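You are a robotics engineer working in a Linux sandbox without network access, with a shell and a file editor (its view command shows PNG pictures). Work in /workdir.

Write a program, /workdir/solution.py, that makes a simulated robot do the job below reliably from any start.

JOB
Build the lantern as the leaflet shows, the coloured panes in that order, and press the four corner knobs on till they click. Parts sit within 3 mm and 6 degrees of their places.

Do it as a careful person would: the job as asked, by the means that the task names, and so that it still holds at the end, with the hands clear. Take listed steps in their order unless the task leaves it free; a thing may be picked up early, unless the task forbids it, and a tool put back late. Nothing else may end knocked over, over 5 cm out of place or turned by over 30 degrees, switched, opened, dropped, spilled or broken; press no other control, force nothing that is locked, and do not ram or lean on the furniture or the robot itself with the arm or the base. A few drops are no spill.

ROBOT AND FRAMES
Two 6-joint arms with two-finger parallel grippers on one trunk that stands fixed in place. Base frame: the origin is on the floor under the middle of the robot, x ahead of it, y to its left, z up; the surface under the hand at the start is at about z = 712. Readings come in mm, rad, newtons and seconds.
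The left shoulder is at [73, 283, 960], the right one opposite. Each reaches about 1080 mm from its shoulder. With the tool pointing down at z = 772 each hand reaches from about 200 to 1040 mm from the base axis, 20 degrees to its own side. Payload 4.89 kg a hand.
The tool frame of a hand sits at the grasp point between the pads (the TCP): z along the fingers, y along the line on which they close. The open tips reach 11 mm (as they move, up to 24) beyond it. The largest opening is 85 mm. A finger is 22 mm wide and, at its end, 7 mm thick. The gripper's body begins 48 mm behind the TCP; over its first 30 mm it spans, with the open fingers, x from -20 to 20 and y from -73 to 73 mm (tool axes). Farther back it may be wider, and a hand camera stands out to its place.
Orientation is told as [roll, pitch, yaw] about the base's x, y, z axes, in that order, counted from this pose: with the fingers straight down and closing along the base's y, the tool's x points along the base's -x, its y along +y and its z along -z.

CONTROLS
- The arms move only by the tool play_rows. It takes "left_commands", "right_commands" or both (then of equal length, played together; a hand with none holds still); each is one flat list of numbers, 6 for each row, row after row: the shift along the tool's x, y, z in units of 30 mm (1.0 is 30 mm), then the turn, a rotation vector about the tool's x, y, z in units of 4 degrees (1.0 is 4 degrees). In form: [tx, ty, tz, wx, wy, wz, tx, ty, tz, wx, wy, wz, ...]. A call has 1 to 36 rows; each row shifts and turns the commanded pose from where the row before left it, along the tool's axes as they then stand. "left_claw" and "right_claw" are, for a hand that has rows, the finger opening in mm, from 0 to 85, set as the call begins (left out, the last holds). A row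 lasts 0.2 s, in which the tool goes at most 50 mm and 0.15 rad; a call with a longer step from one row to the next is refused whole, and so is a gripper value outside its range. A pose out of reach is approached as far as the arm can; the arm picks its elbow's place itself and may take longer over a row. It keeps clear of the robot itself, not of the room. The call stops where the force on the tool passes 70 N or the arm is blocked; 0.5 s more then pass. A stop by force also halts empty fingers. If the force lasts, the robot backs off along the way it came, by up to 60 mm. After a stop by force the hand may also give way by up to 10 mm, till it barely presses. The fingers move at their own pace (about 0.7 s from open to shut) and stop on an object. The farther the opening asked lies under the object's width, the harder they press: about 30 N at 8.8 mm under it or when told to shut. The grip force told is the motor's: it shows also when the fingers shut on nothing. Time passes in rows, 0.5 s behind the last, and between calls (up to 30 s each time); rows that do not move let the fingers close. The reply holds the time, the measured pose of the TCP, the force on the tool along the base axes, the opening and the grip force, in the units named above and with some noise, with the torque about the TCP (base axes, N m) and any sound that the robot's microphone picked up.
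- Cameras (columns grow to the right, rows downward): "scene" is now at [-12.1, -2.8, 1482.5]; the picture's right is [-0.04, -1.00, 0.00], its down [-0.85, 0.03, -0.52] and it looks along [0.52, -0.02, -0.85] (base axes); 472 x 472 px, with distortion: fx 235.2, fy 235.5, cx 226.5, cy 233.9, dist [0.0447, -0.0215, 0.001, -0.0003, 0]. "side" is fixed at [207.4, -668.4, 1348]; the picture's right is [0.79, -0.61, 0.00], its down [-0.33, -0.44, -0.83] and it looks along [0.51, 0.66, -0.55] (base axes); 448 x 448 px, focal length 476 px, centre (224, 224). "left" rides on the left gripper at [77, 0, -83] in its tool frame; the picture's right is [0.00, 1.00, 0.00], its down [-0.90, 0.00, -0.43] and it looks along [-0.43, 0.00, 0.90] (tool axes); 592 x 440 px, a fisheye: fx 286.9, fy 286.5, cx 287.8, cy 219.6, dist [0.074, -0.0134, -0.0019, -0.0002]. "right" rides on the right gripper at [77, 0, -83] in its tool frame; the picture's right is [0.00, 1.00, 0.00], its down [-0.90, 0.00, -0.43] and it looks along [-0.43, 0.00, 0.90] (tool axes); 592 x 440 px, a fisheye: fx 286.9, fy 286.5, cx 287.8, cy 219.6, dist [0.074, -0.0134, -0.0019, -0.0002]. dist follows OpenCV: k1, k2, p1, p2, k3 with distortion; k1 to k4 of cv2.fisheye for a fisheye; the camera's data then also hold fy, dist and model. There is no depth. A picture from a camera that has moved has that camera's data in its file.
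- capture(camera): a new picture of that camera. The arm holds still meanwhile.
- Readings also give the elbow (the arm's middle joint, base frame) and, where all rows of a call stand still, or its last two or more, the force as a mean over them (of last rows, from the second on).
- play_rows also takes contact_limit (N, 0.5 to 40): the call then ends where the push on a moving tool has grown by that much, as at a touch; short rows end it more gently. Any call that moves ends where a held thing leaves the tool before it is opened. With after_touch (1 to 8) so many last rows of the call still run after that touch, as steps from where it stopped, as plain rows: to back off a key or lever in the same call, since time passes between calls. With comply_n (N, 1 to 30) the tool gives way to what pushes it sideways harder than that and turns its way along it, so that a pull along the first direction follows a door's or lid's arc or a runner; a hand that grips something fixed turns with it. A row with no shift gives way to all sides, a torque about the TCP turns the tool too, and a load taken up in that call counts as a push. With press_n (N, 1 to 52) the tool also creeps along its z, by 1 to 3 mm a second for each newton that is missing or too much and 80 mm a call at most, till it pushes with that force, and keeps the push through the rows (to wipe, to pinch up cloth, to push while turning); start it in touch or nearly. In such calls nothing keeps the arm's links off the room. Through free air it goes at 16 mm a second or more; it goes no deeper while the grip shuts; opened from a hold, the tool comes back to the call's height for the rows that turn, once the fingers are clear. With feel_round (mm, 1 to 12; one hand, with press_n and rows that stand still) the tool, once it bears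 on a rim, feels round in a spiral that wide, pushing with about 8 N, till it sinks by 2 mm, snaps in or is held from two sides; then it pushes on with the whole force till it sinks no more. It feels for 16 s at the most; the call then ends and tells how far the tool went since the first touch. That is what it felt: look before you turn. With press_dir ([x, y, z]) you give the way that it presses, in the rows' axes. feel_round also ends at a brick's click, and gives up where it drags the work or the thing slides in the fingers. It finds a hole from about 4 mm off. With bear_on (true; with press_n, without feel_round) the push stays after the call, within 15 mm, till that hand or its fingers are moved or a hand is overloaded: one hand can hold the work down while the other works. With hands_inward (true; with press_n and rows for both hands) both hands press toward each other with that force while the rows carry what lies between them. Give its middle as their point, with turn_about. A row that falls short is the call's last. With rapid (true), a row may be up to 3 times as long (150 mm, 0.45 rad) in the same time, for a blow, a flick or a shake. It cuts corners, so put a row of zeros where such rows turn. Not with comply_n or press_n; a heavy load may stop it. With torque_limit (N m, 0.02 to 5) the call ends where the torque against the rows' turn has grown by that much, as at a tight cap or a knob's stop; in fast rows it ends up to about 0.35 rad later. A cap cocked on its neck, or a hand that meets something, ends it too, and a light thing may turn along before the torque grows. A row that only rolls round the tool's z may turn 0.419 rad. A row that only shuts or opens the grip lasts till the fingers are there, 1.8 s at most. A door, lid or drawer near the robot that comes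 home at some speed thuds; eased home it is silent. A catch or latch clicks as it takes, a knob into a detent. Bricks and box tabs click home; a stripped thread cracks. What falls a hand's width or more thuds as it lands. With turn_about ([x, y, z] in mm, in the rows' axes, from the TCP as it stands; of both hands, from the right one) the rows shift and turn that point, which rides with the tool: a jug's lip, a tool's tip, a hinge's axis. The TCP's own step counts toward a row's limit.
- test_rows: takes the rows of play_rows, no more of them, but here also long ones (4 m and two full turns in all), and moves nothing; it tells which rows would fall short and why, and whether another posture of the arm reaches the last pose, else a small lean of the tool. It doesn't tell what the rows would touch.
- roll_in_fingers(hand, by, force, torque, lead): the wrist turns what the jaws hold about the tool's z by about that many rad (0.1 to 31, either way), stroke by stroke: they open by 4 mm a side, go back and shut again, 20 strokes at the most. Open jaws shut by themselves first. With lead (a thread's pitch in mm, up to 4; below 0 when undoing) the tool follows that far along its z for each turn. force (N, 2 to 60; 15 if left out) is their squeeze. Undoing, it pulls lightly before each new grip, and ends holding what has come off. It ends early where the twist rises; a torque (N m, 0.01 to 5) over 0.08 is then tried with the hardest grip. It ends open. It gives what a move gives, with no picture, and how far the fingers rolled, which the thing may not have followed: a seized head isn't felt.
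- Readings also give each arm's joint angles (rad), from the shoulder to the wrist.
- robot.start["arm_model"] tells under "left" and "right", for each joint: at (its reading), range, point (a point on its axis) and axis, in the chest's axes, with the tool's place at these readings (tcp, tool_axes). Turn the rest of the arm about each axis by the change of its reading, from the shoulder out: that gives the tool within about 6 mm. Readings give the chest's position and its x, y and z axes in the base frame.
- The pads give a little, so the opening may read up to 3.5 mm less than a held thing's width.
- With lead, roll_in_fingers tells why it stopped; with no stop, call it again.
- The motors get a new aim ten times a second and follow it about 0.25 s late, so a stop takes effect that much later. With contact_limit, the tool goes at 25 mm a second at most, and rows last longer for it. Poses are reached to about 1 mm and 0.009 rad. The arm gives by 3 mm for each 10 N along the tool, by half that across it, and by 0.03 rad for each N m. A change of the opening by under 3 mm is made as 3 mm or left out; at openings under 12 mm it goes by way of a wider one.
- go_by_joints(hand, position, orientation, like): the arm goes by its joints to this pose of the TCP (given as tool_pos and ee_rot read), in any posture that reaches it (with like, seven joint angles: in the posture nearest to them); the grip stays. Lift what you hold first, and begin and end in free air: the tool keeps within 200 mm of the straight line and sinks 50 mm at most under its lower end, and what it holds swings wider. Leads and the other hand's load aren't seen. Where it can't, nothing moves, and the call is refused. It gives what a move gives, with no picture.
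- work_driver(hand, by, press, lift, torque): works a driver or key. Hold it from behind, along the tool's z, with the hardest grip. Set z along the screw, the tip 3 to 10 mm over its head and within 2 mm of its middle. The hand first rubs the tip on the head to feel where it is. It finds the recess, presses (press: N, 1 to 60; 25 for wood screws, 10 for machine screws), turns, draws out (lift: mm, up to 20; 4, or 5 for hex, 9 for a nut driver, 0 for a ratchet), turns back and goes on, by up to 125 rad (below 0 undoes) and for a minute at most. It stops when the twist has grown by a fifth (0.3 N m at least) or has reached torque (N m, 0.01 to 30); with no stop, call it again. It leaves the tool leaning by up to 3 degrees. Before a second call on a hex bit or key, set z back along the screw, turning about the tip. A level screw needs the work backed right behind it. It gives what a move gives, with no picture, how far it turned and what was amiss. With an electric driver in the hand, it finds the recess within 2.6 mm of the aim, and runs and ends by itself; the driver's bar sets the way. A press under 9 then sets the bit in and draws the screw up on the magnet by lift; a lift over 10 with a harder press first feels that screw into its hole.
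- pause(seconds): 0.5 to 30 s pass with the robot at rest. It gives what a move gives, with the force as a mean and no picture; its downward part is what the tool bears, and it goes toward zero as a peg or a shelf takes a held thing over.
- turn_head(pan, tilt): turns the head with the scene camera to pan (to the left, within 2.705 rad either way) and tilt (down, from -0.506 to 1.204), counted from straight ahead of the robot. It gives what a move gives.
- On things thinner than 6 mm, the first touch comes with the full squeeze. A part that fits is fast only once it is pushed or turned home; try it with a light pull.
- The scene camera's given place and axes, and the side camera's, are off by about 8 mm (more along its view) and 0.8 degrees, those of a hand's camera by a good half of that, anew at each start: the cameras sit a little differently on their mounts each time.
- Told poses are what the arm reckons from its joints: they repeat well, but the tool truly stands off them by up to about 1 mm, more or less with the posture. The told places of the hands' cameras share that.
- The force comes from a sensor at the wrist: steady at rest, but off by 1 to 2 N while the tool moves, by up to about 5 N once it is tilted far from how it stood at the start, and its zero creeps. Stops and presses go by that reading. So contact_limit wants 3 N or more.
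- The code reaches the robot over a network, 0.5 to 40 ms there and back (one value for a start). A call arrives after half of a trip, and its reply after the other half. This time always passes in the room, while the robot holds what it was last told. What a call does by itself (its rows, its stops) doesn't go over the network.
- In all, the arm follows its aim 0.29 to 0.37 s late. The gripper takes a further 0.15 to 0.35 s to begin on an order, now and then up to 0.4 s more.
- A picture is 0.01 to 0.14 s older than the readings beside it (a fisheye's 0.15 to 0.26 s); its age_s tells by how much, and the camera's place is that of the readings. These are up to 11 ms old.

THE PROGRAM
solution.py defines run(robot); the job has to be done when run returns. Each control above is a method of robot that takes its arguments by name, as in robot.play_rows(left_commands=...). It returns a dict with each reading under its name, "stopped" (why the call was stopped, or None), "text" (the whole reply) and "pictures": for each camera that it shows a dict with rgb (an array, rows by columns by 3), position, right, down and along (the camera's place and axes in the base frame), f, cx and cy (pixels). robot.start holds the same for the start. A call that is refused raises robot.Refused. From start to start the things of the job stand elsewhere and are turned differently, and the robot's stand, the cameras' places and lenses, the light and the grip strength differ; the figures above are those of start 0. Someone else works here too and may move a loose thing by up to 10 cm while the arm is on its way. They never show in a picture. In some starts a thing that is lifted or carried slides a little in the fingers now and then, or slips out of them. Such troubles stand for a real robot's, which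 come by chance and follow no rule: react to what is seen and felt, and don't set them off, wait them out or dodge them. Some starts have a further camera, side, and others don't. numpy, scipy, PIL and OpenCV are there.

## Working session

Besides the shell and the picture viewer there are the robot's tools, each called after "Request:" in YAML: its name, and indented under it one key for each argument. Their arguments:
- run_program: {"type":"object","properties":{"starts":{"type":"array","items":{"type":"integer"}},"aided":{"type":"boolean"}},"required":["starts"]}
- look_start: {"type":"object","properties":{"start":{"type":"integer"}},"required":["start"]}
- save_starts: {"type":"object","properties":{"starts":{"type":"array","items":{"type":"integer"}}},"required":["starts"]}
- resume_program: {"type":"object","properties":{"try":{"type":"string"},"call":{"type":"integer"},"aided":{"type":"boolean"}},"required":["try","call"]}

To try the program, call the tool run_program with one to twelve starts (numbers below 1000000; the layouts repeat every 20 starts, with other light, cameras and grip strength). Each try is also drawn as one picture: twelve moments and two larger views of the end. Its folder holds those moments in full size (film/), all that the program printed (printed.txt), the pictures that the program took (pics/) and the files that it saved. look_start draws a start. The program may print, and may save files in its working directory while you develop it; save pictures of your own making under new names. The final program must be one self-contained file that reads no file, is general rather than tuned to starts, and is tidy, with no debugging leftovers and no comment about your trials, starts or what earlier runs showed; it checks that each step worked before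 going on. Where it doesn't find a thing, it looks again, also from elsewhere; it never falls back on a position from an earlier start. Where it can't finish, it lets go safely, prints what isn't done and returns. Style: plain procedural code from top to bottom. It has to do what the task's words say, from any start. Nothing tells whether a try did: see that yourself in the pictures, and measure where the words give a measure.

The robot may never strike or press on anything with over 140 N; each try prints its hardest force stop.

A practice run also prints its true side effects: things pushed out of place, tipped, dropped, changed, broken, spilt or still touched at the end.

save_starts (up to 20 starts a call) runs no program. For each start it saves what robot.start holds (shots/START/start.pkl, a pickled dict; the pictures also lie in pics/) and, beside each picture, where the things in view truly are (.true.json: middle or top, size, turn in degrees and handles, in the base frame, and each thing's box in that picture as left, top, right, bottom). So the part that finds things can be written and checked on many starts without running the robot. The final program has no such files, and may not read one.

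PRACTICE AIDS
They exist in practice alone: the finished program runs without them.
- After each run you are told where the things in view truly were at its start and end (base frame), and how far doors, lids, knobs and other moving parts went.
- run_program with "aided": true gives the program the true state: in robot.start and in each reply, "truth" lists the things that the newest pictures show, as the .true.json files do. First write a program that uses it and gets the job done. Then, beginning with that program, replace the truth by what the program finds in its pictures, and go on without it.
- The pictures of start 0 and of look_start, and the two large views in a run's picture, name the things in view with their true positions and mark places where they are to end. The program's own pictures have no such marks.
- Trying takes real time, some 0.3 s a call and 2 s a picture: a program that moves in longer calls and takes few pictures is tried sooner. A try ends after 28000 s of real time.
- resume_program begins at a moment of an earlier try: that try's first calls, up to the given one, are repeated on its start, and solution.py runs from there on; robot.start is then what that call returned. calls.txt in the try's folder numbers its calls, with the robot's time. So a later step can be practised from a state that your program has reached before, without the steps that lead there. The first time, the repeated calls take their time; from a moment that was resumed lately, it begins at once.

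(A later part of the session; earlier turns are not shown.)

```bash
cd /workdir; cat src/50_find.py
```

```text
# ---------------------------------------------------------------- finding the parts

# Ranges of log(red / green), log(blue / green) and log(green), all relative to the purple board.
TINTS = {
    "board": ((-0.09, 0.08), (-0.13, 0.12), (-0.8, 0.7)),
    "base": ((0.15, 0.32), (-0.66, -0.33), (-0.6, 0.35)),
    "frame": ((0.12, 0.32), (-0.64, -0.30), (-0.6, 0.35)),
    "post": ((0.05, 0.28), (-0.85, -0.56), (-0.9, 1.0)),
    "knob": ((-0.08, 0.32), (-1.6, -0.74), (-0.9, 1.5)),
    "light": ((-0.22, -0.03), (-0.40, -0.14), (0.45, 2.0)),
    "roof": ((0.29, 0.70), (-1.3, -0.52), (-0.8, 1.5)),
    "red pane": ((0.62, 3.0), (-0.7, 0.3), (-1.8, 1.0)),
    "green pane": ((-3.0, -0.4), (-1.3, -0.45), (-0.8, 1.5)),
    "blue pane": ((-3.0, -0.2), (0.14, 2.0), (-1.2, 1.2)),
    "yellow pane": ((-0.05, 0.26), (-3.0, -1.05), (-0.2, 1.5)),
}

# foot: its origin's height above the board; heights and share: where and how surely its colour shows from above;
# size: its length; core: points inside it that have its colour.
Looks = namedtuple("Looks", "foot heights share size core")
LOOKS = {
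    "base": Looks(16, (16,), 0.6, 130, block((-36, -26, 26, 36), (-36, -18, 0, 18, 36), (0,))),
    "frame": Looks(8, (17,), 0.5, 120, square(36, 9) + square(54, 9) + circle(40, 9, count=12)),
    "post": Looks(12, (22, 34, 50, 80), 0.8, 18, block((-5, 5), (-5, 5), (15, 30, 45, 60, 75, 88))),
    "pane": Looks(0, (25, 75), 0.6, 85, block((-34, 34), (0,), (30, 55, 80)) + block(range(-39, 40, 6), (0,), (90,))),
    "roof": Looks(6, (14, 20), 0.5, 66, circle(26, 7, count=12) + circle(18, 14, count=12)),
    "light": Looks(0, (10, 17), 0.5, 38, circle(13, 17, count=12) + circle(10, 12, count=6)),
    "knob": Looks(0, (6, 12), 0.4, 17, circle(5, 11, count=8) + circle(3, 14, count=4)),
}

# How a part that was dropped may come to rest: tipped by these angles, and in how fine steps to try its heading.
TIPPED = {"post": ((90, 78, 102, 55, 35, 18), 6), "pane": ((90, 76, 62, 48, 34, 17), 6), "frame": ((0, 10, 20, 35, 50), 6),
          "knob": ((86, 107, 151, 175), 12), "light": ((90, 135), 12), "roof": ((112, 95), 6)}
KIT = {"base": 1, "frame": 1, "blue pane": 1, "green pane": 1, "yellow pane": 1, "red pane": 1,
       "post": 4, "roof": 1, "light": 1, "knob": 4}
CELL = 2.0


def parts_named(name):
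    return [part for part in world.parts if part.name == name]


def the(name):
    return parts_named(name)[0]


def is_missing(name):
    return len(parts_named(name)) < KIT[name]


def built_parts():
    return [part for part in world.parts if part.built]


def tint(view, name):
    """A mask of the pixels that have a part's colour."""
    if view.hues is None:
        logs = np.log(cv2.GaussianBlur(view.image, (0, 0), 0.9) + 4)
        red, green, blue = logs.transpose(2, 0, 1)
        purple = ((red + blue) / 2 - green > 0.1) & (np.abs(blue - red - 0.06) < 0.2) & (green > 3.5)
        if purple.sum() > 3000:
            world.board_colour[view.hand] = np.median(logs[purple], axis=0)
        red, green, blue = (logs - world.board_colour.get(view.hand, np.log([94, 82, 100]))).transpose(2, 0, 1)
        view.hues = np.dstack([red - green, blue - green, green])
    if name not in view.tints:
        low, high = np.array(TINTS[name]).T
        view.tints[name] = np.all((view.hues > low) & (view.hues < high), axis=2).astype(np.float32)
    return view.tints[name]


def tint_shares(views, part, moves, others=()):
    """How much of what should be seen of a part has its colour, after each of some moves in its own frame."""
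    total, count = np.zeros(len(moves)), 0
    for view in views:
        place, core = place_in(view, part), np.array(LOOKS[part.kind].core, float)
        core = core[in_sight(view, carry(place, core), None, [other for other in others if other is not part])]
        if len(core):
            total += sample(tint(view, part.name), project(view, carry_each(place @ np.array(moves), core))).sum(axis=1)
            count += len(core)
    return total / max(count, 6)


def tint_share(views, part, others=()):
    return tint_shares(views, part, [np.eye(4)], others)[0]


def evidence(views, part):
    """How surely the pictures show a part at its pose, from edges and colour; about 0.3 and up is there."""
    return match(views, part, world.parts) * min(1.0, tint_share(views, part, world.parts) / 0.45)


def unobstructed(view):
    """A mask of the pixels that show neither the fingers nor a known part that might hide another."""
    mask = np.ones(view.rgb.shape[:2], np.float32)
    obstacles = [carry(view.tool, piece.corners) for piece in view.fingers]
    obstacles += [carry(part.pose, piece.corners) for part in world.parts if not part.hand and part.kind not in ("base", "rails")
                  for piece in SHAPES[part.kind].solids]
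    for corners in obstacles:
        cv2.fillConvexPoly(mask, cv2.convexHull(project(view, corners).astype(np.int32)), 0)
    return mask


def patches(views, name, heights, area, share=0.6):
    """Rectangles round the places above which the pictures show a colour, the largest first.

    The area to search and each rectangle are a pose with the half sizes along its x and y.
    """
    place, half = area
    cells = np.stack(np.meshgrid(*(np.arange(-h, h, CELL) for h in half), [0.0], indexing="ij"), -1)[:, :, 0]
    grid = carry(at_height(place, BOARD_Z), cells)
    hits, seen = 0.0, 0.0
    for view in views:
        mask, free = tint(view, name), unobstructed(view)
        for height in heights:
            spots = grid + (0, 0, height)
            pixels = project(view, spots)
            weight = sample(free, pixels) * in_picture(view, pixels) * unit(eye(view)[:3, 3] - spots)[..., 2] ** 3
            hits, seen = hits + weight * sample(mask, pixels), seen + weight
    blobs = (cv2.blur(hits / (seen + 0.01 * len(heights)), (3, 3)) > share).astype(np.uint8)
    blobs = cv2.morphologyEx(blobs, cv2.MORPH_CLOSE, np.ones((3, 3), np.uint8))
    contours = cv2.findContours(blobs, cv2.RETR_EXTERNAL, cv2.CHAIN_APPROX_SIMPLE)[0]
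    found = []
    for contour in sorted(contours, key=cv2.contourArea, reverse=True):
        corners = cv2.boxPoints(cv2.minAreaRect(contour))[:, ::-1] * CELL - half
        short, long = sorted((corners[1] - corners[0], corners[2] - corners[1]), key=np.linalg.norm)
        middle = place @ pose((*corners.mean(axis=0), 0), np.degrees(np.arctan2(long[1], long[0])))
        found.append((at_height(middle, BOARD_Z), (np.linalg.norm([long, short], axis=1) + CELL) / 2))
    return found


def turn_to_grooves(views, post):
    """Turns a post's pose by quarter turns until its grooves lie where the pictures show dark stripes."""
    faces = [post.pose @ pose(yaw=quarter) for quarter in (0, 90, 180, 270)]
    striped = []
    for face in faces:
        marks = []
        for view in views:
            spots = carry(face, block((-9.1,), (-5.5, 0, 5.5), range(8, 90, 6)))
            seen = in_sight(view, spots, post, world.parts).reshape(3, -1).all(axis=0)
            left, middle, right = np.log(sample(view.image, project(view, spots)[None]).sum(axis=2) + 12).reshape(3, -1)
            breadth = np.linalg.norm(np.subtract(*project(view, carry(face, [(-9, -9, 50), (-9, 9, 50)]))))
            if seen.sum() > 3 and breadth > 8:
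                darker = np.median((np.minimum(left, right) - middle)[seen])
                marks.append(min(breadth / 12, 1) * np.clip(darker - 0.05, -0.08, 0.12))
        striped.append(sum(marks))
    post.pose = faces[int(np.argmax(striped + np.roll(striped, -1)))]
    note('grooves', np.round(striped, 2))


def inside_board(points):
    """How far points lie inside the board's outline."""
    return np.min(BOARD - np.abs(carry(inverse(world.board), points)[..., :2]), axis=-1)


def ground_at(points):
    """The height of the table, the board or the lantern's base under some points."""
    on_base = sum(np.abs(carry(inverse(base.pose), points)[..., :2]).max(axis=-1) < 65 for base in parts_named("base"))
    return np.where(inside_board(points) > 0, BOARD_Z, TABLE_Z) + BASE_HEIGHT * on_base


def ground_under(part):
    """The height that an upright part stands at; None where it may lean on the board's edge."""
    on, off = {"light": (6, -24), "roof": (8, -45)}.get(part.kind, (0, -3))
    inside = inside_board(part.pose[:3, 3])
    if off < inside <= on:
        return BOARD_Z if on == 0 else None
    return float(ground_at(part.pose[:3, 3]))


def gap_under(kind, place):
    """How far a part at a pose is above the ground."""
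    points = carry(place, part_points(kind))
    return float(np.min(points[:, 2] - ground_at(points)))


def rested(kind, spot, attitude):
    """The pose of a part that rests in some attitude with its middle over a spot."""
    place = pose(spot - carry(attitude, middle_of(kind))) @ attitude
    return shifted(place, z=-gap_under(kind, place))


def laid(kind, spot, heading, tipped, sideways=False):
    """The pose of a part that is tipped towards a heading."""
    return rested(kind, spot, pose(yaw=heading, pitch=tipped) @ pose(yaw=90 if kind == "pane" else 0) @ pose(pitch=90 * sideways))


def fallen_poses(kind, spot):
    angles, step = TIPPED[kind]
    return [laid(kind, spot, heading, angle, sideways) for sideways in {False, kind == "pane"}
            for angle in angles for heading in range(0, 360, step)]


def standing_poses(kind, spot):
    headings = {"post": range(0, 90, 10), "pane": range(0, 180, 6), "roof": range(0, 90, 6)}.get(kind, (0,))
    return [laid(kind, spot, heading, 0, sideways) for sideways in {False, kind == "pane"} for heading in headings]


def similar_poses(part):
    """The attitudes that a part may have where only its place and heading are well known."""
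    if part.kind == "pane" and tilt_of(part.pose) < 6:
        return [upright(part.pose) @ pose(roll=lean) for lean in (-2, -1, 0, 1, 2)]
    return turns_of(part.pose, range(0, 90, 6) if part.kind == "roof" else (0,))


def coloured_poses(views, name, starts, reach):
    """Poses that lie well on the pixels of a part's colour: shifted start poses, and others bred from the best of these."""
    kind, random = name.split()[-1], np.random.default_rng(0)
    middle = pose(middle_of(kind))
    points = random.choice(SHAPES[kind].points, 50)
    points += 0.08 * (middle_of(kind) - points)
    maps = [cv2.GaussianBlur(np.where(unobstructed(view) > 0, tint(view, name), np.float32(0.5)), (0, 0), 2) for view in views]

    def best_of(places, count):
        spots = carry_each(places, points)
        scores = sum(sample(image, project(view, spots)).mean(axis=1) for view, image in zip(views, maps))
        return places[np.argsort(-scores)[:count]]

    moves = shifts(spread_of(reach, reach / 6), spread_of(reach, reach / 6), (0, 8, 16))
    best = bred = best_of(np.vstack([best_of(moves @ start, 1) for start in starts]), 80)
    if kind == "knob":
        return list(best)
    for scale in (1.2, 1, 0.8, 0.6, 0.4, 0.3):
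        changes = np.array([small_move(scale * random.normal(size=6) * (5, 5, 5, 0.15, 0.15, 0.15)) for _ in range(100)])
        trials = (bred @ middle)[:, None] @ changes @ inverse(middle)
        bred = best_of(np.vstack([best_of(np.vstack([family, [parent]]), 2) for parent, family in zip(bred, trials)]), 60)
    return [*best, *bred[:40]]


def refine(views, part):
    """Fits a part that is about at its pose, and rests it on the ground where it should; returns the evidence."""
    if has_fallen(part):
        for spans, slack in (((5, 4, 3, 2), 2), ((3, 2, 2), 0.4)):
            if part.kind in ("knob", "light"):
                part.pose = part.pose @ pose(yaw=np.degrees(np.arctan2(-part.pose[2, 1], -part.pose[2, 0])))
            points = carry(part.pose, part_points(part.kind))
            pivot = inverse(part.pose) @ pose(points[points[:, 2].argmin()] if slack < 1 else points.mean(axis=0))
            gap = gap_under(part.kind, part.pose)
            grounded = slack < 1 and gap < 3
            tilt = 0.3 if part.kind == "knob" else 8
            spread = (5, 5, slack if grounded else 2, tilt, tilt, 8)
            fit(views, [loose([part], spread, shifted(part.pose, z=-gap * grounded), pivot)], world.parts, spans)
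        return evidence(views, part)
    tilt = {"light": 12, "roof": 8, "frame": 4, "knob": 3, "pane": 2}.get(part.kind, 1)
    fit(views, [loose([part], (5, 5, 2, tilt, tilt, 5))], world.parts)
    level = at_height(upright(part.pose), (ground_under(part) or 0) + LOOKS[part.kind].foot)
    if part.kind not in ("base", "frame") and tilt_of(part.pose) < 8 and abs(level[2, 3] - part.pose[2, 3]) < 7.5:
        tilt = {"roof": 4, "pane": 2}.get(part.kind, 0.5)
        fit(views, [loose([part], (5, 5, 0.3, tilt, tilt, 5), level)], world.parts, spans=(3, 2, 2))
    return evidence(views, part)


def home_in(views, part, starts, reach, lifts=(0,)):
    """Finds a part that lies within some reach of one of some poses; returns the evidence."""
    step = max(1.5, reach / 9)
    moves = shifts(spread_of(reach, step), spread_of(reach, step), lifts)
    guesses, results = [], []
    for start in starts:
        guesses.append((best_pose(views, part, [start], inverse(start) @ moves @ start, world.parts, 0.3), part.pose))
    for _, part.pose in sorted(guesses, key=lambda guess: -guess[0])[:3 + len(starts) // 20]:
        results.append((refine(views, part), part.pose))
    score, part.pose = max(results, key=lambda result: result[0])
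    return score


def is_taken(part):
    """Whether a part's middle lies in, right beside or under a known one."""
    middle = carry(part.pose, np.mean(LOOKS[part.kind].core, axis=0))
    return any(hidden(middle[None], middle + (0, 0, 300), SHAPES[other.kind].solids, other.pose, 0 if has_fallen(part) else 3)[0]
               for other in world.parts if other.kind not in ("base", "rails") and not other.hand)


def free_holders(kind):
    return [holder for holder in parts_named(HOLDERS[kind]) if all(part.holder is not holder for part in world.parts)]


def holder_of(part):
    """The stand, rack, rails or stops that an upright part rests in; None if all of them are known to be elsewhere."""
    holders = parts_named(HOLDERS[part.kind])
    holder = next((holder for holder in holders if apart(holder.pose, part.pose) < 8 and tilt_of(part.pose) < 8), None)
    if holder is None and len(holders) < sum(count for name, count in KIT.items() if name.endswith(part.kind)):
        yaw = yaw_of(the("base").pose if part.kind == "frame" else part.pose)
        holder = new_part(HOLDERS[part.kind], at_height(pose(part.pose[:3, 3], yaw), BOARD_Z + LOOKS[part.kind].foot))
        world.parts.append(holder)
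    return holder


def adopt(found, least):
    """Adds the best supported of some parts to the known ones, as long as the kit has more of them."""
    for score, part in sorted(found, key=lambda item: -item[0]):
        if score > least and not is_taken(part) and is_missing(part.name):
            if part.kind in HOLDERS and not has_fallen(part):
                part.holder = holder_of(part)
                if part.holder is None and part.kind != "frame" and score < 0.46:
                    continue
            note('found', part.name, round(score, 2), P(part.pose))
            world.parts.append(part)


def find(views, name, area):
    """Finds the parts of a name that are still missing and stand upright in an area."""
    kind = name.split()[-1]
    foot, heights, share, size, core = LOOKS[kind]
    found = []
    for place, half in [patch for patch in patches(views, name, heights, area, share) if 0.3 < 2 * patch[1][0] / size < 3.2][:12]:
        yaw = yaw_of(place) if kind == "pane" else wrap(yaw_of(place if kind in ("base", "frame") else area[0]), 90)
        part = new_part(name, pose(place[:3, 3] + (0, 0, foot), yaw))
        near = [view for view in views if in_sight(view, carry(part.pose, core)).mean() > 0.4]
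        near = sorted(near, key=lambda view: np.linalg.norm(eye(view)[:3, 3] - part.pose[:3, 3]))[:3]
        if near:
            reach, lifts = min(8 + abs(half[0] - size / 2), 26), (0,) if kind in HOLDERS else (-6, -3, 0)
            found.append((home_in(near, part, similar_poses(part), reach, lifts), part))
    adopt(found, 0.27)


def stray_patches(views, name, area):
    """Patches of a part's colour that no known part explains and that are about as large as it."""
    kind, chosen = name.split()[-1], []
    length = np.ptp(part_points(kind), axis=0).max()
    for height in (10, 45) if kind in ("post", "pane") else (10,):
        found = [(shifted(place, z=height), half) for place, half in patches(views, name, (height,), area, 0.5)
                 if 0.15 < 2 * half[0] / length < 2 and 2 * half[1] > 5]
        chosen += sorted(found, key=lambda patch: inside_board(patch[0][:3, 3]) < 0)[:3 if height == 10 else 2]
    return sorted(chosen, key=lambda patch: inside_board(patch[0][:3, 3]) < 0)


def twisted_poses(part):
    """A part's pose turned about its middle: round the vertical, and round its own axis or, for a pane, in its plane."""
    middle, level = pose(middle_of(part.kind)), centre_of(part)
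    poses = [place @ inverse(level) @ part.pose for place in turns_of(level, spread_of(45, 3))]
    if part.kind == "pane":
        return poses + [part.pose @ middle @ pose(pitch=turn) @ inverse(middle) for turn in spread_of(90, 4)]
    return poses + turns_of(part.pose, range(0, 360, 10) if part.kind in ("post", "frame", "roof") else ())


def find_close(views, name, area):
    """Finds a missing part in any attitude, from close pictures of a small area."""
    kind, found = name.split()[-1], []
    for holder in free_holders(kind) if kind in HOLDERS else ():
        if apart(holder.pose, area[0]) < 100:
            part = new_part(name, holder.pose)
            found.append((home_in(views, part, similar_poses(part), 4.5), part))
    for place, half in stray_patches(views, name, area):
        part = new_part(name, pose(place[:3, 3]))
        starts = fallen_poses(kind, place[:3, 3]) + standing_poses(kind, place[:3, 3])
        reach = 12 + abs(half[0] - np.ptp(part_points(kind), axis=0).max() / 2)
        home_in(views, part, coloured_poses(views, name, starts, reach), 4.5, (-4, 0, 4))
        home_in(views, part, twisted_poses(part), 13)
        found.append((home_in(views, part, twisted_poses(part), 3, (-3, 0, 3)), part))
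        note('  stray', name, P(place)[:2], half, found[-1][0], P(part.pose), tilt_of(part.pose))
        if found[-1][0] > 0.6 and not is_taken(part):
            break
    adopt(found, 0.38)
```

```bash
cd /workdir; cat src/55_plan.py src/60_survey.py
```

```text
# ---------------------------------------------------------------- choosing hand, grasp and way

# centres: points to put between the pads; depths: how far the tips may reach below them; aside: how far from the pads'
# middle they may lie; the part's width, and the jaws' opening round it and on it; turns about the part's z, pitches
# about the closing line and swings about the vertical that it may be taken at.
Grip = namedtuple("Grip", "centres depths aside width opening shut turns pitches swings", defaults=[(0,)])
HALVES, QUARTERS, ALL_ROUND, SLANTS = (0, 180), range(0, 360, 90), range(0, 360, 15), range(-50, 51, 5)
PANE_RIM = [(x, 0, z) for x, _, z in block((0, -30, 30), (0,), (78, 12, 45)) if x or z != 45]
GRIPS = {
    "post": [Grip([(0, 0, 76)], (20,), 0, 18.0, 38, 0, QUARTERS, (0, 10, -10, 20, -20))],
    "pane": [Grip([(0, 0, 72)], (18,), 0, 3.0, 24, 0, HALVES, (0, 10, -10))],
    "frame": [Grip([(0, 44, 4.5)], (10, 3.5), 0, 32.0, 54, 0, QUARTERS, (0,))],
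    "light": [Grip([(0, 0, 12)], (6,), 6, 38.0, 54, 36, ALL_ROUND, (0, 12, -12, 24, -24))],
    "knob": [Grip([(0, 0, 10.5)], (8.5, 6), 6, 19.0, 32, 0, ALL_ROUND, (0, 12, -12, 24, -24, 34, -34))],
    "roof": [Grip([(0, 0, 43)], (18.5,), 0, 20.0, 44, 0, ALL_ROUND, (0,))],
}
FALLEN_GRIPS = {
    "post": [Grip(block((0,), (0,), (76, 60, 44, 28, 12)), (8, 6.5), 6, 18.0, 30, 0, QUARTERS, SLANTS)],
    "pane": [Grip(PANE_RIM, (18, 8), 0, 3.0, 20, 0, HALVES, SLANTS),
             Grip(block((0,), (0,), (68, 22, 56, 34)), (8, 0), 8, 85.0, 85, 76, (90, 270), SLANTS)],
    "light": [Grip([(0, 0, 10)], (12, 6), 3, 38.0, 50, 36, HALVES, SLANTS)],
    "knob": [Grip([(0, 0, 10.5)], (8, 6.5), 6, 19.0, 30, 0, HALVES, SLANTS),
             Grip([(0, 0, 10)], (8, 6.5), 6, 20.0, 29, 0, HALVES, (0, 20, -20), (90, 25, -25, 50, -50, 70, -70))],
    "roof": [Grip([(0, 0, 42)], (8, 6.5), 6, 20.0, 40, 0, range(0, 360, 45), SLANTS)],
}
WRIST_BULK = np.array(circle(55, -30, count=10) + circle(25, -58, count=5))
MAP_CORNER, MAP_CELLS = np.array([200.0, -850.0]), (500, 850)
TRAVEL_FLOOR = TABLE_Z + 75     # nothing travels level lower than this


@lru_cache(maxsize=None)
def hand_points(*widths):
    """Points all over the hand at some openings, in the tool frame."""
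    housing = [turned_solid([(41, -88), (41, -230)]), block((20, 99), (-17, 17), (-78, -122)),
               block((-58, -20), (-19, 19), (-78, -122)), block((-20, 20), (-40, 40), (-47, -60))]
    pieces = housing + [piece for width in widths for piece in gripper_solids(width)]
    return np.array([point for piece in pieces for point in surface_points(piece)])


def height_maps(without=None):
    """The heights of all that stands on the table, widened by a small and by a comfortable margin."""
    things = [carry(world.board, square(1, 0) * np.r_[BOARD, 0])]
    things += [carry(part.pose, piece.corners) for part in world.parts if part is not without and not part.hand
               for piece in SHAPES[part.kind].solids]
    heights = np.full(MAP_CELLS, TABLE_Z, np.float32)
    for corners in sorted(things, key=lambda corners: corners[:, 2].max()):
        hull = cv2.convexHull(np.round((corners[:, :2] - MAP_CORNER)[:, ::-1] / CELL * 16).astype(np.int32))
        cv2.fillConvexPoly(heights, hull, float(corners[:, 2].max()), shift=4)
    cells = np.dstack([*np.indices(MAP_CELLS) * CELL + MAP_CORNER[:, None, None], np.zeros(MAP_CELLS)])
    behind, aside, _ = carry(inverse(upright(the("base").pose)), cells).transpose(2, 0, 1)
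    leaflet = np.where((behind > 100) & (np.abs(aside) < 214), np.minimum(TABLE_Z + 12 + 1.75 * (behind - 100), 990), 0)
    backing = np.where((behind > 125) & (np.abs(aside) < 240), np.minimum(TABLE_Z + 10 + 1.7 * (behind - 125), 990), 0)
    wall = np.where(behind > 270, 1400, 0)
    heights = np.maximum.reduce([heights, leaflet, backing, wall]).astype(np.float32)
    return [cv2.dilate(heights, cv2.getStructuringElement(cv2.MORPH_ELLIPSE, (size, size))) for size in (3, 9)]


def headroom(heights, points):
    cells = np.clip(np.round((points[:, :2] - MAP_CORNER) / CELL).astype(int), 0, np.array(MAP_CELLS) - 1)
    return float(np.min(points[:, 2] - heights[cells[:, 0], cells[:, 1]]))


def clearance(hand, tool, points, heights):
    """How far a hand and its wrist are above all that is under them."""
    joints, room = wrist_joints(hand, tool), headroom(heights, carry(tool, points))
    return room if joints is None else min(room, headroom(heights, (joints[:, None] + WRIST_BULK).reshape(-1, 3)) - 10)


def raised(tool, distance):
    """A pose drawn back upwards, square to the line on which the fingers close."""
    return shifted(tool, *distance * unit((0, 0, 1) - tool[2, 1] * tool[:3, 1]))


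def effort(hand, tool, points, maps, rise, most=np.inf):
    """How awkward a pose is for a hand that comes to it from above; infinite if it cannot be taken or exceeds a bound."""
    tilt = np.degrees(np.arccos(max(-1, min(1, -tool[2, 2]))))
    cost = 0.2 * tilt + 0.01 * max(0, tilt - 35) ** 2 + 10 * abs(tool[2, 1])
    if cost > most or tilt > 66 or abs(yaw_of(tool)) > 150:
        return np.inf
    reach = stretch(hand, tool)
    cost += 0.15 * max(0, reach - 750) + 0.015 * abs(yaw_of(tool) - bearing(hand, tool[:3, 3]))
    if cost > most or reach > MAX_STRETCH or stretch(hand, shifted(tool, z=rise)) > MAX_STRETCH + 8:
        return np.inf
    if any(clearance(hand, raised(tool, up), points, maps[0]) < 0.3 for up in ((0, 30, 65) if abs(tool[2, 1]) > 0.15 else (0,))):
        return np.inf
    return cost + 4 * (clearance(hand, tool, points, maps[1]) < 0.3)


def grips_of(part):
    return (FALLEN_GRIPS if has_fallen(part) else GRIPS)[part.kind]


def grasps_of(part, grip):
    """Each way to take a part with a grip: its drawback, and the pad centre and the tool as poses in the part's frame."""
    for turn, (rank, point), swing, pitch, depth in itertools.product(
            grip.turns, enumerate(grip.centres), grip.swings, grip.pitches, grip.depths):
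        up = (part.pose @ pose(yaw=turn))[2]
        tipped = np.degrees(np.arctan2(up[0], up[2])) if has_fallen(part) else 0
        centre = pose(yaw=turn) @ pose(point, pitch=tipped) @ pose(yaw=swing, pitch=pitch) @ TOOL_DOWN
        aside = np.clip(pitch / 5, -grip.aside, grip.aside)
        beyond = min(depth, (depth - (11 - abs(aside)) * np.sin(np.radians(abs(pitch)))) / np.cos(np.radians(pitch)))
        tool = centre @ pose((aside, 0, beyond - fingertip(grip.width)))
        x, _, z = carry(inverse(tool), part_points(part.kind)).T
        clear_of_palm = np.all(z > np.where(np.abs(x) < 26, -44, -70))
        if clear_of_palm and abs(up[1]) < (0.85 if grip.width < grip.opening else 0.3):
            yield grip.depths[0] - depth + rank, centre, tool


def resting(part):
    """A part's pose between the fingers, which right it where it only leans a little."""
    return upright(part.pose) if tilt_of(part.pose) < 4.5 else part.pose


def pickups(part):
    """The ways in which a hand can take a part where it lies, the easiest first."""
    maps, place, ways = height_maps(part), resting(part), []
    for rank, grip in enumerate(grips_of(part)):
        points = hand_points(grip.width, grip.opening)
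        for (drawback, centre, tool), hand in itertools.product(grasps_of(part, grip), HANDS):
            cost = 12 * rank + drawback + effort(hand, place @ tool, points, maps, 130)
            if cost < np.inf:
                ways.append(SimpleNamespace(cost=cost, hand=hand, grip=grip, centre=centre, tool=tool))
    return sorted(ways, key=lambda way: way.cost)


def plan(part, goals, ways=None):
    """The easiest hand, grasp and goal for bringing a part to one of some goals, or None."""
    maps, best, least = height_maps(part), None, np.inf
    rise = 50 if has_fallen(part) or part.kind in ("knob", "roof") else 135
    for way in pickups(part) if ways is None else ways:
        points = hand_points(way.grip.width, way.grip.opening)
        for index, goal in enumerate(goals if way.cost < least else ()):
            total = way.cost + effort(way.hand, goal @ way.tool, points, maps, rise, least - way.cost)
            if total < least:
                best, least = SimpleNamespace(**vars(way), goal=index), total
    return best


def held_by(hand):
    return next((part for part in world.parts if part.hand == hand), None)


def travel(hand, goal, claw=None):
    """Goes straight up as far as need be, across above everything in the way, and straight down to a pose."""
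    start, load = world.aim[hand], held_by(hand)
    points = hand_points(round(width_of(hand)), round(width_of(hand) if claw is None else claw))
    if load:
        points = np.vstack([points, carry(load.pose, part_points(load.kind))])
    heights = np.maximum(height_maps()[1] + 12, TRAVEL_FLOOR)
    level = start[2, 3] - min(clearance(hand, tool, points, heights) for tool in path(start, at_height(goal, start[2, 3]), 8))
    if level > start[2, 3] + 1 and not go(hand, at_height(start, level), 25):
        return False
    if level < goal[2, 3] + 1:
        return go(hand, goal, claw=claw, rest=1)
    return go(hand, at_height(goal, level), claw=claw) and go(hand, goal, 25, rest=1)


def park(hand):
    """Takes a hand out to its side; tells whether it is there."""
    place = pose((450, 500 if hand == "left" else -500, 1000)) @ TOOL_DOWN
    return any(apart(world.aim[hand], place) < 10 or travel(hand, place) for _ in range(2))


def call_up(hand):
    """Makes room for a hand."""
    if not park("right" if hand == "left" else "left"):
        raise Unfinished("one arm cannot get out of the other's way")


def viewpoint(hand, target, yaw, height, lean=0.0, towards=0.0, ahead=20.0):
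    """A tool pose at a height from which the camera sees a target, `ahead` degrees off the fingers' line."""
    tool = pose(yaw=towards, pitch=-lean) @ pose(yaw=yaw - towards) @ TOOL_DOWN
    camera = carry(tool, world.mount[hand][:3, 3])
    ray = tool[:3, :3] @ (-np.sin(np.radians(ahead)), 0, np.cos(np.radians(ahead)))
    tool[:3, 3] = target - camera + ray * (height + camera[2] - target[2]) / ray[2]
    return tool


def look_at(hand, target, yaw, height, lean=0.0, towards=None, ahead=20.0, claw=85):
    """A picture of a target, from as much higher and with as much more lean as room and reach need; None if it cannot."""
    towards = bearing(hand, target) if towards is None else towards
    heights = height_maps()[1]
    for lift, more in itertools.product((0, 30, 60), (0, 8, 16, 24, 32)):
        tool = viewpoint(hand, target, yaw, height + lift, lean + more, towards, ahead)
        if stretch(hand, tool) < MAX_STRETCH and abs(yaw) < 150 and clearance(hand, tool, hand_points(claw), heights) > 10:
            call_up(hand)
            return look(hand) if travel(hand, tool, claw) else None
    return None


# ---------------------------------------------------------------- getting to know the table

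OVERVIEWS = ((20, 1000, 0), (-30, 975, 55), (110, 975, 0), (40, 975, -45))


def begin(robot):
    world.robot, world.reply, world.parts, world.sounds, world.bumps = robot, robot.start, [], "", 0
    world.aim, world.shoulder, world.told_mount, world.mount, world.board_colour = {}, {}, {}, {}, {}
    for hand in HANDS:
        world.aim[hand] = tool_of(hand)
        world.shoulder[hand] = np.add(robot.start["chest position"], robot.start["arm_model"][hand]["point"][0])
        world.told_mount[hand] = inverse(tool_of(hand)) @ camera_pose(robot.start["pictures"][hand])
        world.mount[hand] = world.told_mount[hand]


def find_board(views):
    """Finds the board that the kit is laid out on; tells whether the pictures show it."""
    found = patches(views, "board", (0,), (pose((650, 0, 0)), np.array([400, 750])))
    if not found or found[0][1][0] < 250 or found[0][1][1] < 80:
        return False
    world.board = pose(found[0][0][:3, 3], wrap(yaw_of(found[0][0]) + 90, 180))
    return True


def measure_board(views):
    board = new_part("board", world.board)
    best_pose(views, board, [board.pose], shifts(spread_of(12, 2), spread_of(12, 2)))
    fit(views, [loose([board], (5, 5, 0.1, 0.01, 0.01, 1))], spans=(4, 3, 2, 2))
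    note('board', P(world.board), P(board.pose), match(views, board))
    world.board = board.pose


def work_area():
    """The board and a wide margin round it, short of the leaflet behind."""
    return world.board @ pose((-60, 0, 0)), BOARD + (100, 160)


def overview(back=20.0, height=1000.0, swing=0.0):
    """Pictures of the whole board from high up, two by each hand."""
    views = []
    for hand, aside in (("left", 150), ("right", -260), ("left", 350), ("right", -50)):
        place = pose(world.board[:3, 3] + (-back, aside, 0), swing if hand == "left" else -swing) @ TOOL_DOWN
        if go(hand, at_height(place, height), claw=85, rest=1):
            views.append(look(hand))
    return views


def calibrate(hand, far_views):
    """Finds how the camera really sits on the hand, from pictures of the base at different attitudes."""
    base = the("base")
    ahead = bearing(hand, base.pose[:3, 3])
    stances = ((0, 0, ahead), (ahead + 70, 12, ahead), (ahead, 22, ahead + 60), (ahead, 22, ahead - 60), (ahead - 70, 12, ahead))
    views = [look_at(hand, base.pose[:3, 3], yaw, 875, lean, towards, 22) for yaw, lean, towards in stances]
    views, seen = [view for view in views if view], []
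    for view in views:
        guess = new_part("base", base.pose)
        best_pose([view], guess, [base.pose], shifts(spread_of(20, 2), spread_of(20, 2), spread_of(16, 4)))
        fit([view], [loose([guess], (10, 10, 10, 2, 2, 3))])
        if match([view], guess) > 0.5:
            seen.append((view, inverse(eye(view)) @ guess.pose))
    if len(seen) < 3:
        raise Unfinished(f"the {hand} camera could not be calibrated on the base")

    def disagreement(steps):
        place, mount = base.pose @ small_move(steps[:6]), world.told_mount[hand] @ small_move(steps[6:])
        gaps = [step_between(place, view.tool @ mount @ relative) * (1, 1, 1, 60, 60, 60) for view, relative in seen]
        return np.concatenate([*gaps, 0.3 * steps[6:] / MOUNT_SPREAD])

    steps = least_squares(disagreement, np.zeros(12), loss="soft_l1").x
    base.pose, world.mount[hand] = base.pose @ small_move(steps[:6]), world.told_mount[hand] @ small_move(steps[6:])
    views = [view for view, _ in seen] + [view for view in far_views if view.hand == hand]
    level = at_height(upright(base.pose), BOARD_Z + BASE_HEIGHT)
    groups = [loose([base], (5, 5, 1, 0.2, 0.2, 2), level), loose([new_part("pads", np.eye(4), hand)], [1e-3] * 6)]
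    fit(views, groups, spans=(5, 5, 4, 3, 2, 2), mount_too=True)
    note('calibrated', hand, len(seen), D(world.told_mount[hand], world.mount[hand]), P(base.pose))
    return views[:1]


def survey():
    """Finds the board, calibrates both cameras on the base and finds the parts."""
    views = [make_view(hand, world.robot.start["pictures"][hand]) for hand in HANDS]
    for x in (None, 550, 700):
        for hand, y in (("left", 200), ("right", -300)) if x else ():
            move(hand, pose((x, y, 1050)) @ TOOL_DOWN, rest=1)
            views.append(look(hand))
        if find_board(views):
            break
    else:
        raise Unfinished("the board is not in sight")
    for stance in OVERVIEWS:
        views += overview(*stance)
        find_board(views)
        find(views, "base", work_area())
        if parts_named("base"):
            break
    else:
        raise Unfinished("the lantern's base is not in sight")
    the("base").built = True
    for hand in HANDS[::-1]:
        views += calibrate(hand, views)
    find_board(views)
    measure_board(views)
    stops = the("base").holder
    stops.pose = the("base").pose
    for name in KIT:
        add_missing(name, views)
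    for name in KIT:
        search(name)


def add_missing(name, views):
    if is_missing(name):
        find(views, name, (world.board, BOARD - 8) if name == "post" else work_area())


def nearest_hand(point):
    return min(HANDS, key=lambda hand: np.linalg.norm(point - world.shoulder[hand]))


def forget(part):
    world.parts = [other for other in world.parts if other is not part]


def inspect(name, place, again=True):
    """Looks closely, from three sides, at a place where a part may lie in any attitude."""
    spot = at_height(place, np.clip(place[2, 3], BOARD_Z + 10, BOARD_Z + 30))[:3, 3]
    hand, known = nearest_hand(spot), len(parts_named(name))
    height = 870 if name.split()[-1] in HOLDERS else 845
    yaws = [bearing(hand, spot) + swing for swing in (70, 0, -70)]
    views = [view for yaw in yaws if (view := look_at(hand, spot, yaw, height, 8, yaw, 24))]
    for i, view in enumerate(views): keep(f'{name}_i{i}', view)
    if len(views) > 1:
        find_close(views, name, (pose(spot, yaw_of(world.board)), np.array([130, 130])))
    for part in parts_named(name)[known:]:
        if again and has_fallen(part) and apart(centre_of(part), place) > 55:
            forget(part)
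            inspect(name, centre_of(part), False)


def search(name):
    """Looks over the table, from ever different places, until all parts of a name are known."""
    for stance in OVERVIEWS:
        if is_missing(name):
            for hand in HANDS:
                call_up(hand)
            views = overview(*stance)
            for i, view in enumerate(views): keep(f'{name}_o{i}', view)
            for other in KIT:
                add_missing(other, views)
            for place, _ in stray_patches(views, name, work_area())[:4]:
                if is_missing(name):
                    inspect(name, place)


def look_again(part):
    """Forgets a part that is no longer where it was known to be, and looks for it, first round that place."""
    forget(part)
    inspect(part.name, centre_of(part))
    search(part.name)
```

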